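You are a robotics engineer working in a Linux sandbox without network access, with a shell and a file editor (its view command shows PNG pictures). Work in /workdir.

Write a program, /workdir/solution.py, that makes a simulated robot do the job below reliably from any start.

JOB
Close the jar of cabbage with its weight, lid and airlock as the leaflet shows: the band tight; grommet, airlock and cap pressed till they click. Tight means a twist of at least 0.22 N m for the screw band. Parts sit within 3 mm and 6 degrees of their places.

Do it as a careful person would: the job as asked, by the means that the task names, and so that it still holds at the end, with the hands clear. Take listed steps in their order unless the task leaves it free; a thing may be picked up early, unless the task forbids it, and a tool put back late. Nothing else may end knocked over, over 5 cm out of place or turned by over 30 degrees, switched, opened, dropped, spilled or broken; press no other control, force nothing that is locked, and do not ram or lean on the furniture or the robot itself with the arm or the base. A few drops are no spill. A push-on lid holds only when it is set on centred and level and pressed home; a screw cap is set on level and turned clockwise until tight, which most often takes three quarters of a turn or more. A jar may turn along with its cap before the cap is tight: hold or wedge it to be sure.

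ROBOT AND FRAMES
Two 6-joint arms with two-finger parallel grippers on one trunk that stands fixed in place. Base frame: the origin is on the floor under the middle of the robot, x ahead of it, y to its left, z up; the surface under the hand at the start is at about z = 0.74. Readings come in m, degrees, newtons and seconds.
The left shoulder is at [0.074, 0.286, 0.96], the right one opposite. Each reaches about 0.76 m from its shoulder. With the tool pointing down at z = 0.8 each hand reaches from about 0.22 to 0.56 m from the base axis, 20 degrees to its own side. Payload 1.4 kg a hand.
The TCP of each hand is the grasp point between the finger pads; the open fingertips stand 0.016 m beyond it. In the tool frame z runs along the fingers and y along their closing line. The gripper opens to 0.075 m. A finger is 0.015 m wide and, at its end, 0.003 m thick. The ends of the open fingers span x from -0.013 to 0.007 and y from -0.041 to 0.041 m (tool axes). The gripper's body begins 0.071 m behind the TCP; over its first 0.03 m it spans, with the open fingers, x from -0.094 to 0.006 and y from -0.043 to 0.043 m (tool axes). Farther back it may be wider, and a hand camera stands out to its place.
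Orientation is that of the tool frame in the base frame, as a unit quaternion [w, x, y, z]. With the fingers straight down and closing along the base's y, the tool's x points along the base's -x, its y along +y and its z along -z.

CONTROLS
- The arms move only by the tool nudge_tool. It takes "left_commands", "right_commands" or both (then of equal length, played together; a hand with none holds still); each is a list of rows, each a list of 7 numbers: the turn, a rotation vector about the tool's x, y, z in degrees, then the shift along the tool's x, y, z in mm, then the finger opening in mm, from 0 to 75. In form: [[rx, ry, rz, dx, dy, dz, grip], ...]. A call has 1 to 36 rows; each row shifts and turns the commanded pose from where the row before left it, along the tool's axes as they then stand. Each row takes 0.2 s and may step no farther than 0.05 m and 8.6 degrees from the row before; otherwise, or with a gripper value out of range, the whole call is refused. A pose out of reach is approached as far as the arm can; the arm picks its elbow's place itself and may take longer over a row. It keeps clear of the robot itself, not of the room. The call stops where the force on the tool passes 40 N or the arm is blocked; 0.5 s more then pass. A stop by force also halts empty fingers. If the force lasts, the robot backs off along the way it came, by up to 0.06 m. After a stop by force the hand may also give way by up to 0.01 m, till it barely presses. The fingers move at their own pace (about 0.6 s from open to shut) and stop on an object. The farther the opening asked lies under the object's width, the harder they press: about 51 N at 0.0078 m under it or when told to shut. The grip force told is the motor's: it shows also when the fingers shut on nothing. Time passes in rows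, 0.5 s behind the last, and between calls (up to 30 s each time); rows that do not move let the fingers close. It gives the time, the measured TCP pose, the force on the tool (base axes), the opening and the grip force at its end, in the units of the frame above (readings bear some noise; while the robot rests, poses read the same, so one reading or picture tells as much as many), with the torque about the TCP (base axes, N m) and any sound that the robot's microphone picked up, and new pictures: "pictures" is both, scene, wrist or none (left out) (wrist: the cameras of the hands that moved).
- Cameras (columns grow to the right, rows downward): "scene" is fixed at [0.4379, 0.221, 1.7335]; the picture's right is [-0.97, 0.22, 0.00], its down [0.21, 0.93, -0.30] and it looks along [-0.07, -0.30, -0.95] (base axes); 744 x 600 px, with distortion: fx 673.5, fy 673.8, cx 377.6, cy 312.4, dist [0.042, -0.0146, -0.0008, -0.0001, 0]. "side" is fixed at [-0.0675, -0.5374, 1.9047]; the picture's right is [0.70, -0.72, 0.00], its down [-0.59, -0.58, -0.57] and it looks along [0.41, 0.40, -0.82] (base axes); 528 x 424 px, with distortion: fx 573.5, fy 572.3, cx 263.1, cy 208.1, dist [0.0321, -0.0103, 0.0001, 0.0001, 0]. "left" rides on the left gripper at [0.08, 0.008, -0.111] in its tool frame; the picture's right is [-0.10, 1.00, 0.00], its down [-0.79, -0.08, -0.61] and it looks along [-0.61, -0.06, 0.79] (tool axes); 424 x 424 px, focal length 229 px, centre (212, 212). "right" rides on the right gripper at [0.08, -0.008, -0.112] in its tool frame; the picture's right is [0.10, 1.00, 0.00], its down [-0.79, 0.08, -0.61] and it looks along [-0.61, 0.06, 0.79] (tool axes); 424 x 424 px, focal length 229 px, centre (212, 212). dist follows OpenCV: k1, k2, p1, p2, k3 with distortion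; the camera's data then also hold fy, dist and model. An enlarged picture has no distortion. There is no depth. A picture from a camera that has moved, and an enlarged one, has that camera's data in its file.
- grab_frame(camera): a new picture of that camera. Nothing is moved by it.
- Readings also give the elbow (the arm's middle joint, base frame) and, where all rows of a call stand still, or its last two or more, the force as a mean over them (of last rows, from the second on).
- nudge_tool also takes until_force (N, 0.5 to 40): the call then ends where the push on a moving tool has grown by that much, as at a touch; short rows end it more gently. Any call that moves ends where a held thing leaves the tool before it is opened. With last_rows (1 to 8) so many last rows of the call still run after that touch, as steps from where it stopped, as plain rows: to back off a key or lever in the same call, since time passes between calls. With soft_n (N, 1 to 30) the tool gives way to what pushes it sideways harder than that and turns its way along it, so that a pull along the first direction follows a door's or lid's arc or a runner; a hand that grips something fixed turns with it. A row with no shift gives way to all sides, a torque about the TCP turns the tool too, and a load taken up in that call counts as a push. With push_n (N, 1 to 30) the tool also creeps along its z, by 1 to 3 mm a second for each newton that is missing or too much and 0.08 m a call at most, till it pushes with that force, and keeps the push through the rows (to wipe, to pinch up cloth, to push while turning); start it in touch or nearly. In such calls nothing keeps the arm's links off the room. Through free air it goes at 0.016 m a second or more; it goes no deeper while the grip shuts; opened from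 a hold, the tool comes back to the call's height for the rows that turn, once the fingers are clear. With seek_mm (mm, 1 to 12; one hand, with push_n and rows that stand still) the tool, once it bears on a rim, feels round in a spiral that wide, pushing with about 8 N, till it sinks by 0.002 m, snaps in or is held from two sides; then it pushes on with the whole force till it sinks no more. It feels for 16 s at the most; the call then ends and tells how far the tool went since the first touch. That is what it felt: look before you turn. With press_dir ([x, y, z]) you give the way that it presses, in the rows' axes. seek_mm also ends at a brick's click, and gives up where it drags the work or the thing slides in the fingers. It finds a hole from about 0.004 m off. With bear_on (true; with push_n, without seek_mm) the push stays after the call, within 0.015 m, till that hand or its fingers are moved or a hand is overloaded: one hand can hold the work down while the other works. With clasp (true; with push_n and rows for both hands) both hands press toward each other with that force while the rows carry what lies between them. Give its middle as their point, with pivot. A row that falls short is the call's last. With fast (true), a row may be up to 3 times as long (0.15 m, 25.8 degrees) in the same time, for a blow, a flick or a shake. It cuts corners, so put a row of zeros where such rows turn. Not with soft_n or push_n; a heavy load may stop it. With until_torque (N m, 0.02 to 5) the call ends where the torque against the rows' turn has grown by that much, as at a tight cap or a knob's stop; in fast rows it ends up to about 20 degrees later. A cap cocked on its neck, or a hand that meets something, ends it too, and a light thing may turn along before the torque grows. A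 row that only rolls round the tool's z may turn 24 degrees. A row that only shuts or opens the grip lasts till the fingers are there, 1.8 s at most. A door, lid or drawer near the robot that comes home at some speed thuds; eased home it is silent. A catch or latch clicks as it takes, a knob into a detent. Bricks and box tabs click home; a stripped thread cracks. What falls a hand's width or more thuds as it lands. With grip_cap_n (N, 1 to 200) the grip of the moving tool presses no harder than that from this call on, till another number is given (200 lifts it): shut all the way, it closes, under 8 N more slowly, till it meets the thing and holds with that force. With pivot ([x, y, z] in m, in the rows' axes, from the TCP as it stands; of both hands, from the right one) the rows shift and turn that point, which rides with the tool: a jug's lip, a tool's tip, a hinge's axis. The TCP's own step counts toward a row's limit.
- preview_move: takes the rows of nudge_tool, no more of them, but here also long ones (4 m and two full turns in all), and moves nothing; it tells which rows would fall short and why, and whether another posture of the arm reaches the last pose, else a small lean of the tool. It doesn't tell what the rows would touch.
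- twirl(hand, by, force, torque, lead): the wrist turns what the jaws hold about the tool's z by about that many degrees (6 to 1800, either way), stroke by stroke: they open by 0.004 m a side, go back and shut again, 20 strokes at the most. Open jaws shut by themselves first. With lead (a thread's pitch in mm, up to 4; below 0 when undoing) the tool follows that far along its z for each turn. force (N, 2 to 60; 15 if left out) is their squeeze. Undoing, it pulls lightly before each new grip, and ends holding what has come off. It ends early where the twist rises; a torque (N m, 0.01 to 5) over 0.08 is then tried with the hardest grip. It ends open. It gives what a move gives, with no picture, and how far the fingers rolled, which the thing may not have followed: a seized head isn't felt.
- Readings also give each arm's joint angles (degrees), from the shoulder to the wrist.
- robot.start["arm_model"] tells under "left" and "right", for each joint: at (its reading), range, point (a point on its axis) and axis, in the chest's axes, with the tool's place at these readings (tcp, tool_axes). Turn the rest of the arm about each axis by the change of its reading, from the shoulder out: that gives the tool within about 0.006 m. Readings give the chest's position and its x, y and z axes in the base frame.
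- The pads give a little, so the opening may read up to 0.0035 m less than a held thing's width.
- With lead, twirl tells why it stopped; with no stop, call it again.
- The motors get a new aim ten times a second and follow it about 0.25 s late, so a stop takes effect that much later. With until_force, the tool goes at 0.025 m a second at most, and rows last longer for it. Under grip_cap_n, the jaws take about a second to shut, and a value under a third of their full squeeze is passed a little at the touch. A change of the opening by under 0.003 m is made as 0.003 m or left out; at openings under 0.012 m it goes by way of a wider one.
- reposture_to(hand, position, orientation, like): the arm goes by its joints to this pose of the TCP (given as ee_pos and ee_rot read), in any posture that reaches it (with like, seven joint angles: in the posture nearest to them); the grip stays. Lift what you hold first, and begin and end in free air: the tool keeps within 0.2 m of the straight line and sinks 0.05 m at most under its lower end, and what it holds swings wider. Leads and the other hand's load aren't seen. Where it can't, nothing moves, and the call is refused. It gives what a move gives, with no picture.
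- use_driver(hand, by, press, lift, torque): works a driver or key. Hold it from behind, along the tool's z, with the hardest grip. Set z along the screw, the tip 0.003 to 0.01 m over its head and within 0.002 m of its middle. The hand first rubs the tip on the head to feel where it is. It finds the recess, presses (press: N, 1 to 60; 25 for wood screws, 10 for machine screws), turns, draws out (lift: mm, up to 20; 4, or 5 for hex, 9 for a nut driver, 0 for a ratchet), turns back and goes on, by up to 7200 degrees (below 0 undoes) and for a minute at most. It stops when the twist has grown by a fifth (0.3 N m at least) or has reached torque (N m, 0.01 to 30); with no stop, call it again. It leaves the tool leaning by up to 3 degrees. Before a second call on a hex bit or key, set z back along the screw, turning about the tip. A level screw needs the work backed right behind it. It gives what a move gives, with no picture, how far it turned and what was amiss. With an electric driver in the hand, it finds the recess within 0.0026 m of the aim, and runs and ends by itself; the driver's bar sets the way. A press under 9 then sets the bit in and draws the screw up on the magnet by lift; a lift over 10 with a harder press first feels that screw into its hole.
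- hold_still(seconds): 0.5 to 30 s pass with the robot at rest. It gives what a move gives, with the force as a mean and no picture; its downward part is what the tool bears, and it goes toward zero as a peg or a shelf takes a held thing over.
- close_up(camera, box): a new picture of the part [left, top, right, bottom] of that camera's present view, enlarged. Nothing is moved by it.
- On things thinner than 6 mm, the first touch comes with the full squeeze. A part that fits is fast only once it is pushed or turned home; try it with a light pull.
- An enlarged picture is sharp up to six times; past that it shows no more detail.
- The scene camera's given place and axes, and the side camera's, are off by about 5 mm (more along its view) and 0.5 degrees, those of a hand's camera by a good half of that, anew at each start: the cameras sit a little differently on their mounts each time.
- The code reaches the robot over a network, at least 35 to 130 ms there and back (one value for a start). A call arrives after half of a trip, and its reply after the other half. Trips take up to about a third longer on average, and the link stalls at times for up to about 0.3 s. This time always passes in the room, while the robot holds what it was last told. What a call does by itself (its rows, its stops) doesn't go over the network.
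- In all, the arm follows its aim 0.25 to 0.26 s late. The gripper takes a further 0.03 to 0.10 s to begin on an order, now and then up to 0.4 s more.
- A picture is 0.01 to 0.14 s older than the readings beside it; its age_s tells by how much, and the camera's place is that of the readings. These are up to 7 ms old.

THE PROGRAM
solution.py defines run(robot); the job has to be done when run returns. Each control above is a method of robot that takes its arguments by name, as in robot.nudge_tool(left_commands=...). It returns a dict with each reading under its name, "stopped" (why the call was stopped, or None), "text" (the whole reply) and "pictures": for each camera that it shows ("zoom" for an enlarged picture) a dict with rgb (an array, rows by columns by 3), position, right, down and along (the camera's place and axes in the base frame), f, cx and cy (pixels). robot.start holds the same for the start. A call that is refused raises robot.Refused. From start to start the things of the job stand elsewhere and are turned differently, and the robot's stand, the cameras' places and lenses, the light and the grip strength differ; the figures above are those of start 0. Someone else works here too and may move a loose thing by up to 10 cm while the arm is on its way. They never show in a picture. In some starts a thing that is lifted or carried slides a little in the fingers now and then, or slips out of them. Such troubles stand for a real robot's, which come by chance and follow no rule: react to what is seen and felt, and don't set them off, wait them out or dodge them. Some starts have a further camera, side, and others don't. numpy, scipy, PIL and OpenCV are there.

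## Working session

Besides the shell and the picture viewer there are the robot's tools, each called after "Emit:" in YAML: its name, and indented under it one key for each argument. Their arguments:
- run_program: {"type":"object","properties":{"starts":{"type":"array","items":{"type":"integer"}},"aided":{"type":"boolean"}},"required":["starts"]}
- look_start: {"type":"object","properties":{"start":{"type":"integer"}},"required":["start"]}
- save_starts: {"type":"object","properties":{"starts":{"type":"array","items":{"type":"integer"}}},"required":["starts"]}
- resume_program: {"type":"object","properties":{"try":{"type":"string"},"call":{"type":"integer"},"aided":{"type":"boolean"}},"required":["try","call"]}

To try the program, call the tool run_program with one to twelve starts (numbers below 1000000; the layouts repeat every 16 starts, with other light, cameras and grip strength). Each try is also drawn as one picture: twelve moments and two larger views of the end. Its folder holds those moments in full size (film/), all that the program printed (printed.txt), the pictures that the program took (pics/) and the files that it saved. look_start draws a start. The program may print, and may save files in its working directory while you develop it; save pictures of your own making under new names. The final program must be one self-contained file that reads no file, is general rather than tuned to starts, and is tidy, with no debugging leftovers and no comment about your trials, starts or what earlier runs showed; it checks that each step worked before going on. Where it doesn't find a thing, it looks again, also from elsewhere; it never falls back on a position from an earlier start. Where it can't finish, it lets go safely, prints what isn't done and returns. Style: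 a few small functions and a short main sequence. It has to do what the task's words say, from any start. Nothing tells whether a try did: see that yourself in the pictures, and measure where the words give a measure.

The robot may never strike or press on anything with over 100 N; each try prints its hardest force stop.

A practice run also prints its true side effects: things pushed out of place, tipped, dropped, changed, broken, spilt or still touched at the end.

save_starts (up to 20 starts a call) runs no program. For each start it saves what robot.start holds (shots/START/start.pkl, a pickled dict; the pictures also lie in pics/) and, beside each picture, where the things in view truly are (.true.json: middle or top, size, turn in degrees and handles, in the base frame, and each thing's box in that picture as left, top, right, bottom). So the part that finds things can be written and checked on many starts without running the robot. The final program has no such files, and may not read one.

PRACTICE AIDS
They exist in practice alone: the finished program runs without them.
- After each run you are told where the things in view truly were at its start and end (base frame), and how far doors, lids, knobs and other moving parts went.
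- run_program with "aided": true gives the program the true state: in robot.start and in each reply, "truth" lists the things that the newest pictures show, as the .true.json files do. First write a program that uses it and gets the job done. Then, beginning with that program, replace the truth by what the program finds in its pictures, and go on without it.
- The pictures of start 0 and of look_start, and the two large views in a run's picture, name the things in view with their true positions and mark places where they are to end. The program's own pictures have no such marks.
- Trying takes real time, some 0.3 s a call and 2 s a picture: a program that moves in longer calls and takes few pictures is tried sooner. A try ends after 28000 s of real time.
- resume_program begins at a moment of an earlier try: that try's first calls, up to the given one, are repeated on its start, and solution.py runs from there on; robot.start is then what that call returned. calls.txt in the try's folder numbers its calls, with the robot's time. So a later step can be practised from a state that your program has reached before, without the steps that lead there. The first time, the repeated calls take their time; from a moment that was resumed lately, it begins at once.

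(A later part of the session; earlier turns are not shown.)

View /tmp/m.png

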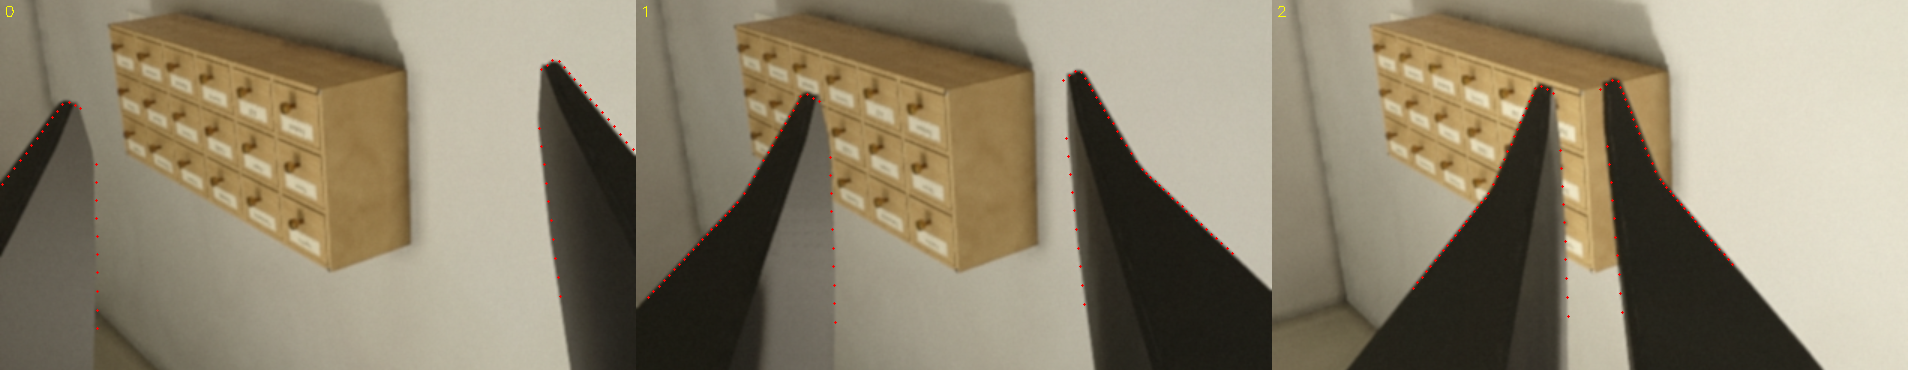

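```bash
cd /workdir; ls; ls dev runs | head -80; wc -l dev/*.py
```

```text
dev
pics
runs
shots
solution.py
start0
dev:
base0.py
ik0.py
kin0.py
mont.py
shapes0.py
t1.py
t2.py
t3.py
t4.py
t5.py
t6.py
t7.py
vis0.py

runs:
002_start13
004_start0
005_start15
005_start2
005_start31
006_start0
006_start1
006_start10
006_start11
006_start14
006_start3
006_start4
006_start5
006_start6
006_start7
006_start8
006_start9
   52 dev/base0.py
   25 dev/ik0.py
   23 dev/kin0.py
   13 dev/mont.py
   25 dev/shapes0.py
   23 dev/t1.py
    9 dev/t2.py
   35 dev/t3.py
   47 dev/t4.py
   26 dev/t5.py
   17 dev/t6.py
   54 dev/t7.py
  111 dev/vis0.py
  460 total
```

```bash
cd /workdir; cat dev/base0.py dev/ik0.py dev/vis0.py dev/shapes0.py
```

```text
import numpy as np, cv2, pickle, time
from scipy.spatial.transform import Rotation as Ro
np.set_printoptions(precision=4,suppress=True,linewidth=160)
UP=np.array([0,0,1.])
def unit(v): v=np.asarray(v,float); return v/np.linalg.norm(v,axis=-1,keepdims=True)
def frame(R,p):
    T=np.eye(4);T[:3,:3]=R;T[:3,3]=p;return T
def rot(v): return Ro.from_rotvec(v).as_matrix()
def toolR(az,lean=0,roll=0):
    R=rot([0,0,np.radians(az)])@rot([0,-np.radians(lean),0])@np.diag([-1.,1,-1])
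    return R@rot([0,0,np.radians(roll)])
def pose(r,side):
    w,x,y,z=r[side+'_ee_rot']
    return frame(Ro.from_quat([x,y,z,w]).as_matrix(),r[side+'_ee_pos'])
LOG=[]
class Bot:
    def __init__(s,robot):
        s.r=robot; s.last=robot.start; s.cmd={k:pose(s.last,k) for k in('left','right')}; s.grip={'left':75,'right':75}
    def rows(s,side,T,grip,step=0.04,ang=7):
        A=s.cmd[side]; rv=Ro.from_matrix(A[:3,:3].T@T[:3,:3]).as_rotvec(); d=T[:3,3]-A[:3,3]
        n=int(max(1,np.ceil(np.linalg.norm(d)/step),np.ceil(np.degrees(np.linalg.norm(rv))/ang)))
        out=[];P=A
        for i in range(1,n+1):
            Q=frame(A[:3,:3]@rot(rv*i/n),A[:3,3]+d*i/n)
            D=np.linalg.inv(P)@Q
            out.append([*np.degrees(Ro.from_matrix(D[:3,:3]).as_rotvec()),*(D[:3,3]*1000),grip]);P=Q
        return [[float(v) for v in r] for r in out]
    def go(s,side,T,grip=None,step=0.04,**kw):
        if grip is not None: s.grip[side]=grip
        rows=s.rows(side,T,s.grip[side],step)
        t=time.time()
        for i in range(0,len(rows),36):
            s.last=s.r.nudge_tool(**{side+'_commands':rows[i:i+36]},**kw)
        s.cmd[side]=T
        M=pose(s.last,side)
        print('go',side,T[:3,3],'err mm',(M[:3,3]-T[:3,3])*1000,'deg',np.degrees(Ro.from_matrix(M[:3,:3]@T[:3,:3].T).as_rotvec()),'F',s.last[side+'_force'],s.last['stopped'],'q',s.last[side+'_joint angles'],'t',s.last['clock'],round(time.time()-t,2))
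        return s.last
    def pic(s,cam,box=None,tag=''):
        t=time.time()
        r=s.r.close_up(camera=cam,box=[int(v) for v in box]) if box is not None else s.r.grab_frame(camera=cam)
        p=r['pictures']['zoom' if box is not None else cam]
        LOG.append(dict(cam=cam,box=box,tag=tag,pic=p,truth=r.get('truth'),state={k:v for k,v in s.last.items() if k not in('pictures','text','truth')}))
        print('pic',len(LOG)-1,cam,box,tag,p['rgb'].shape,p['f'],round(time.time()-t,2))
        return p
def project(p,X):
    d=np.asarray(X)-p['position']; z=d@p['along']
    return np.stack([p['cx']+p['f']*(d@p['right'])/z,p['cy']+p['f']*(d@p['down'])/z],-1)
def around(p,X,r):
    u=project(p,X); h=p['f']*r/((np.asarray(X)-p['position'])@p['along'])
    H,W=p['rgb'].shape[:2]
    return [max(0,u[0]-h),max(0,u[1]-h),min(W,u[0]+h),min(H,u[1]+h)]
def dump(): pickle.dump(LOG,open('log.pkl','wb'))
SIDE={'left':1,'right':-1}
LIM=np.radians([[-140,140],[-88,118],[16,175],[-88,88],[-88,88],[-118,118]])
L1,L2,DEL=0.264,np.hypot(.245,.06),np.arctan2(.06,.245)
def ik(side,T):
    T=np.asarray(T); x,z,p=T[...,:3,0],T[...,:3,2],T[...,:3,3]
    W=p-0.044*x-0.1663*z-[0.06,0.3*SIDE[side],0.96]
    az=np.arctan2(W[...,1],W[...,0]); c,s=np.cos(az),np.sin(az)
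    zr,zl=c*z[...,0]+s*z[...,1],c*z[...,1]-s*z[...,0]
    xr,xl=c*x[...,0]+s*x[...,1],c*x[...,1]-s*x[...,0]
    phi=np.arctan2(-z[...,2],zr); yaw=np.arcsin(np.clip(zl,-1,1))
    f=xr*np.cos(phi)-x[...,2]*np.sin(phi); u=xr*np.sin(phi)+x[...,2]*np.cos(phi)
    roll=np.arctan2(xl*np.cos(yaw)-f*np.sin(yaw),-u)
    r=np.hypot(W[...,0],W[...,1])-0.02-0.074*np.cos(phi); h=W[...,2]+0.074*np.sin(phi)
    cb=(r*r+h*h-L1*L1-L2*L2)/(2*L1*L2); b=np.arccos(np.clip(cb,-1,1))
    j2=np.arctan2(r,h)-np.arctan2(L2*np.sin(b),L1+L2*np.cos(b))
    return np.stack([az,j2,b+DEL,phi-j2-b-DEL+np.pi/2,yaw,roll],-1)
def margin(q): return np.degrees(np.minimum(q-LIM[:,0],LIM[:,1]-q).min(-1))
def fk(side,q):
    az,j2,j3,j4,yaw,roll=q; Z=rot([0,0,az]); a=j2+j3-np.pi/2; phi=a+j4
    W=np.array([0.06,0.3*SIDE[side],0.96])+Z@(np.array([0.02,0,0])+rot([0,j2,0])@[0,0,L1]+rot([0,a,0])@[.245,0,.06]+rot([0,phi,0])@[.074,0,0])
    R=Z@rot([0,phi,0])@rot([0,0,yaw])@rot([roll,0,0])@np.array([[0,0,1],[0,1,0],[-1,0,0]])
    return frame(R,W+R@[0.044,0,0.1663])
def joints(r,side):
    j=np.radians(r[side+'_joint angles']); s=SIDE[side]
    return np.array([-s*j[0],j[1],j[3],j[4],s*(j[5]-np.pi/2),-s*j[6]])
import numpy as np, cv2
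from scipy.spatial.transform import Rotation as Ro
def unit(v): v=np.asarray(v,float); return v/(np.linalg.norm(v,axis=-1,keepdims=True)+1e-12)
def rot(v): return Ro.from_rotvec(v).as_matrix()
class Shape:
    """profile: (r,h,sharp) counter-clockwise in mm."""
    def __init__(s,prof,solid=None,step=2.0):
        P=np.array(prof,float); s.mid=(P[:,1].max()+P[:,1].min())/2
        s.P=(P[:,:2]-[0,s.mid])/1000; s.w=P[:,2]
        s.R=s.P[:,0].max(); s.H=np.ptp(s.P[:,1]); s.size=np.hypot(s.R,s.H/2)
        d=np.roll(s.P,-1,0)-s.P; s.n=unit(np.c_[d[:,1],-d[:,0]]); s.d=d
        e=np.roll(d,1,0); s.convex=e[:,0]*d[:,1]-e[:,1]*d[:,0]>0
        K=[];F=[]
        for k,(r,h) in enumerate(s.P):
            if r>0 and s.w[k]>=0:
                n=max(16,int(2*np.pi*r*1000/step)); K+=[k]*n; F+=list((np.arange(n)+0.5)*2*np.pi/n)
        s.k=np.array(K); s.phi=np.array(F)
        S=s.P if solid is None else (np.array(solid,float)[:,:2]-[0,s.mid])/1000
        s.occ=np.zeros((int(s.H*1e4)+3,int(s.R*1e4)+3),np.uint8)
        Q=np.r_[S]*1e4+[0,s.H*5e3+1]
        cv2.fillPoly(s.occ,[np.round(Q).astype(np.int32)],1); s.occ=cv2.erode(s.occ,np.ones((3,3),np.uint8))
        s.step=step; s.clear=solid is not None
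    def hidden(s,X,eye):
        t=np.r_[0.0003,0.0006,np.arange(0.001,2*s.size,0.001)]
        Y=X[:,None]+unit(eye-X)[:,None]*t[:,None]
        i=np.clip((Y[...,2]*1e4+s.H*5e3+1.5).astype(int),0,s.occ.shape[0]-1); j=np.clip((np.hypot(Y[...,0],Y[...,1])*1e4+.5).astype(int),0,s.occ.shape[1]-1)
        return s.occ[i,j].any(1)
    def edges(s,c,a,eye):
        e=eye-c; zeta=e@a; u=e-zeta*a; rho=np.linalg.norm(u)+1e-9; u=u/rho; B=np.c_[u,np.cross(a,u),a]
        r,h=s.P[s.k].T; co,si=np.cos(s.phi),np.sin(s.phi)
        V=unit(np.c_[rho-r*co,-r*si,zeta-h]); vr=V[:,0]*co+V[:,1]*si
        f0=s.n[s.k-1,0]*vr+s.n[s.k-1,1]*V[:,2]; f1=s.n[s.k,0]*vr+s.n[s.k,1]*V[:,2]
        w=np.where((f0*f1<0)&s.convex[s.k],1.0,np.where((f0>0)&(f1>0)|s.clear,s.w[s.k],0))
        X=[np.c_[r*co,r*si,h]];T=[np.c_[-si,co,0*co]];W=[w];I=[np.c_[s.k,0*co]]
        for k,(n,p,d) in enumerate(zip(s.n,s.P,s.d)):
            if n[0]>0.2 and s.w[k]>=0:
                cp=(p[0]-n[1]*(zeta-p[1])/n[0])/rho
                if abs(cp)<1:
                    L=np.linalg.norm(d)*1000*np.sqrt(1-(abs(d@unit([rho*cp,zeta*1.0]))/np.linalg.norm(d))**2*0.9); m=int(L/s.step+.5)
                    if m==0: continue
                    t=(np.arange(m)+.5)/m; q=p+t[:,None]*d
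                    for sg in(1,-1):
                        sp=sg*np.sqrt(1-cp*cp)
                        X.append(np.c_[q[:,0]*cp,q[:,0]*sp,q[:,1]]);T.append(np.tile(unit([d[0]*cp,d[0]*sp,d[1]]),(m,1)));W.append(np.ones(m));I.append(np.c_[np.full(m,k),t])
        X,T,W,I=map(np.concatenate,(X,T,W,I)); k=W>0; X,T,W,I=X[k],T[k],W[k],I[k]
        k=~s.hidden(X,np.array([rho,0,zeta]))
        s.last=I[k],X[k]
        return c+X[k]@B.T,T[k]@B.T,W[k]
class View:
    def __init__(s,p):
        s.rgb=p['rgb']; s.o=np.array(p['position'],float); s.R=Ro.from_matrix(np.c_[p['right'],p['down'],p['along']]).as_matrix()
        s.f=p['f']; s.c=np.array([p['cx'],p['cy']])-0.5
        s.g=np.log(cv2.GaussianBlur(s.rgb.astype(np.float32),(0,0),1.0)+20)
    def px(s,X):
        d=(X-s.o)@s.R; return s.c+s.f*d[...,:2]/d[...,2:]
    def scale(s,X): return s.f/((X-s.o)@s.R[:,2])
    def ray(s,u): u=(np.asarray(u)-s.c)/s.f; return np.concatenate([u,np.ones_like(u[...,:1])],-1)@s.R.T
    def normals(s,X,T):
        u=s.px(X); t=unit(s.px(X+1e-4*T)-u); return u,np.c_[t[:,1],-t[:,0]]
    def peaks(s,u,n,D,K=4):
        d=np.arange(-D-2,D+3); t=np.c_[-n[:,1],n[:,0]]; prof=0
        for k in(-2.5,0,2.5):
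            q=(u[:,None]+d[:,None]*n[:,None]+k*t[:,None]).astype(np.float32)
            prof=prof+cv2.remap(s.g,q[...,0],q[...,1],cv2.INTER_LINEAR,borderMode=cv2.BORDER_REPLICATE)/3
        e=np.linalg.norm(prof[:,2:]-prof[:,:-2],axis=2)/2
        l,m,r=e[:,:-2],e[:,1:-1],e[:,2:]
        pos=d[2:-2]+np.clip(0.5*(l-r)/np.minimum(l-2*m+r,-1e-9),-.5,.5)
        st=np.where((m>=l)&(m>r),m*m/(m*m+0.035**2),0)
        i=np.argsort(-st,1)[:,:K]
        return np.take_along_axis(pos,i,1),np.take_along_axis(st,i,1)
def jac(v,X,n,c):
    d=(X-v.o)@v.R; G=(np.c_[n,-(n*d[:,:2]).sum(1)/d[:,2]]*(v.f/d[:,2:]))@v.R.T
    return np.c_[G,np.cross(X-c,G)]
def solve(J,pos,st,W,sigs,H0,g0):
    x=np.zeros(6)
    for sg in sigs:
        r=pos-(J@x)[:,None]; k=st*np.exp(-0.5*(r/sg)**2); tot=k.sum(1)+1e-9
        w=W*tot/(tot+0.25)*np.minimum(1,st.max(1)*1.5)/(sg*sg); m=(k*pos).sum(1)/tot
        x=np.linalg.solve((J.T*w)@J+H0,(J.T*w)@m+g0)
    r=pos-(J@x)[:,None]
    return x,(st*np.exp(-0.5*(r/sigs[-1])**2)).max(1),np.take_along_axis(pos,np.abs(r).argmin(1)[:,None],1)[:,0]
def refine(sh,v,c,a,sigs=(1.5,0.8,0.4,0.25),axis=None,asd=1.0):
    for sg in sigs:
        X,T,W=sh.edges(c,a,v.o); u,n=v.normals(X,T); k=v.scale(c)/1000; sp=max(sg*k,0.8)
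        pos,st=v.peaks(u,n,int(2.5*sp)+2); J=jac(v,X,n,c)
        H0=np.diag([1e3]*3+[1/asd**2]*3); g0=np.zeros(6)
        if axis is not None: g0[3:]=np.cross(a,axis)/asd**2
        H0[3:,3:]+=1e8*np.outer(a,a)
        x,q,m=solve(J,pos,st,W,[sp,sp,sp*.85,sp*.7,sp*.7],H0,g0)
        c=c+x[:3]; a=rot(x[3:])@a
    refine.last=(u+m[:,None]*n,n,q*W)+sh.last
    return c,a,(q@W)/W.sum()
def draw(v,sh,c,a,im=None,col=(0,255,0),z=1):
    im=cv2.resize((255*(v.rgb/255.)**0.7).astype(np.uint8),None,fx=z,fy=z,interpolation=cv2.INTER_CUBIC) if im is None else im
    X,T,W=sh.edges(c,a,v.o)
    for u,w in zip((v.px(X)+.5)*z-.5,W): cv2.circle(im,tuple(np.round(u*16).astype(int)),12,col if w>=1 else (255,0,255),-1,cv2.LINE_AA,4)
    return im
def maps(v,c,res=0.0008):
    k=min(1,1/(res*v.scale(c))); g=cv2.resize(v.g,None,fx=k,fy=k,interpolation=cv2.INTER_AREA)
    gx,gy=cv2.Sobel(g,-1,1,0)/8,cv2.Sobel(g,-1,0,1)/8
    xx,yy,xy=[(p*q).sum(2) for p,q in((gx,gx),(gy,gy),(gx,gy))]
    den=xx+yy+0.05**2
    return k,np.array([cv2.blur(np.maximum(0,((xx-yy)*np.cos(2*t)+2*xy*np.sin(2*t))/den)**2,(2,2),anchor=(0,0))*0+np.maximum(0,((xx-yy)*np.cos(2*t)+2*xy*np.sin(2*t))/den)**2 for t in np.arange(12)*np.pi/12],np.float32)
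def slide(v,M,X,T,W,rad):
    k,m=M; u,n=v.normals(X,T); b=np.round(np.arctan2(n[:,1],n[:,0])*12/np.pi).astype(int)%12
    u=np.round((u+.5)*k-.5).astype(int); r=int(rad*k); pad=2*r+1
    m=np.pad(m,((0,0),(pad,pad),(pad,pad))); u=np.clip(u,-r-1,np.array(m.shape[:0:-1])-2*pad+r)+pad
    S=np.zeros((2*r+1,2*r+1),np.float32)
    for (x,y),i,w in zip(u,b,W): S+=w*m[i,y-r:y+r+1,x-r:x+r+1]
    y,x=np.unravel_index(S.argmax(),S.shape)
    return S.max()/W.sum(),np.array([x-r,y-r])/k
def fil(r,h,f,sr,sh_,rev=False):
    import numpy as np
    P=[(r-sr*f*(1-np.cos(t)),h-sh_*f*(1-np.sin(t)),0) for t in np.radians([0,30,60,90])]
    return P[::-1] if rev else P
PAR={'clay weight':dict(R=21,h=10,f=2.5,r=7,H=21,g=2),
'sealing ring':dict(R=26,h=5,r=19,l=22.5,H=9),
'pierced lid':dict(R=26,h0=4,h1=6.5,r=12,i=7.5,H=16,l=18),
'screw band':dict(R=30,H=21,r=21,t=17,i=27,c=0.8),
'rubber grommet':dict(R=10.3,h=8,r=7.5,H=17,i=5.5),
'airlock body':dict(R=17,H=74,r=4.5,h0=14,h1=18,t=3.7,ht=55),
'float bell':dict(R=11,H=32,f=1.5,i=9),
'airlock cap':dict(R=20.5,H=12,f=1,i=17.5),
'fermenting jar':dict(R=26,r=22,H=162,hc=140)}
def prof(n,p):
    g=type('P',(),p)
    if n=='clay weight': return [(0,0,0)]+fil(g.R,0,g.f,1,-1,True)+fil(g.R,g.h,g.f,1,1)+[(g.r,g.h,.4)]+fil(g.r,g.H,g.g,1,1)+[(0,g.H,0)],None
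    if n=='sealing ring': return [(g.r,0,.7),(g.l,0,.7),(g.l,g.h,.3),(g.R,g.h,.7),(g.R,g.H,.7),(g.r,g.H,.7)],None
    if n=='pierced lid': return [(g.i,0,.7),(g.l,0,.7),(g.l,g.h0,.3),(g.R,g.h0,.7),(g.R,g.h1,.7),(g.r,g.h1,.5),(g.r,g.H,.7),(g.i,g.H,.7)],None
    if n=='screw band': return [(g.i,0,.7),(g.R,0,.7),(g.R,g.H-g.c,0),(g.R-g.c,g.H,.7),(g.r,g.H,.7),(g.r,g.t,.7),(g.i,g.t,.1)],None
    if n=='rubber grommet': return [(g.i,0,.7),(g.r,0,.7),(g.r,g.h,.3),(g.R,g.h,.7),(g.R,g.H,.7),(g.i,g.H,.7)],None
    if n=='airlock body':
        S=[(0,0,0),(g.r,0,.7),(g.r,g.h0,.5),(g.R,g.h1,.7)]
        return S+[(g.R,g.H,.7),(g.R-1,g.H,-1),(g.R-1,g.h1+1,-1),(g.t,g.h1+1,0),(g.t,g.ht,.7),(0,g.ht,0)],S+[(g.t,g.h1+1,0),(g.t,g.ht,0),(0,g.ht,0)]
    if n=='float bell': return [(g.i,0,.7),(g.R,0,.7)]+fil(g.R,g.H,g.f,1,1)+[(0,g.H,0),(0,g.H-2,0),(g.i,g.H-2,0)],None
    if n=='airlock cap': return [(g.i,0,.7),(g.R,0,.7),(g.R,g.H-g.f,0),(g.R-g.f*.3,g.H-g.f*.3,.6),(g.R-g.f,g.H,0),(0,g.H,0),(0,g.H-3,0),(g.i,g.H-3,.2)],None
```

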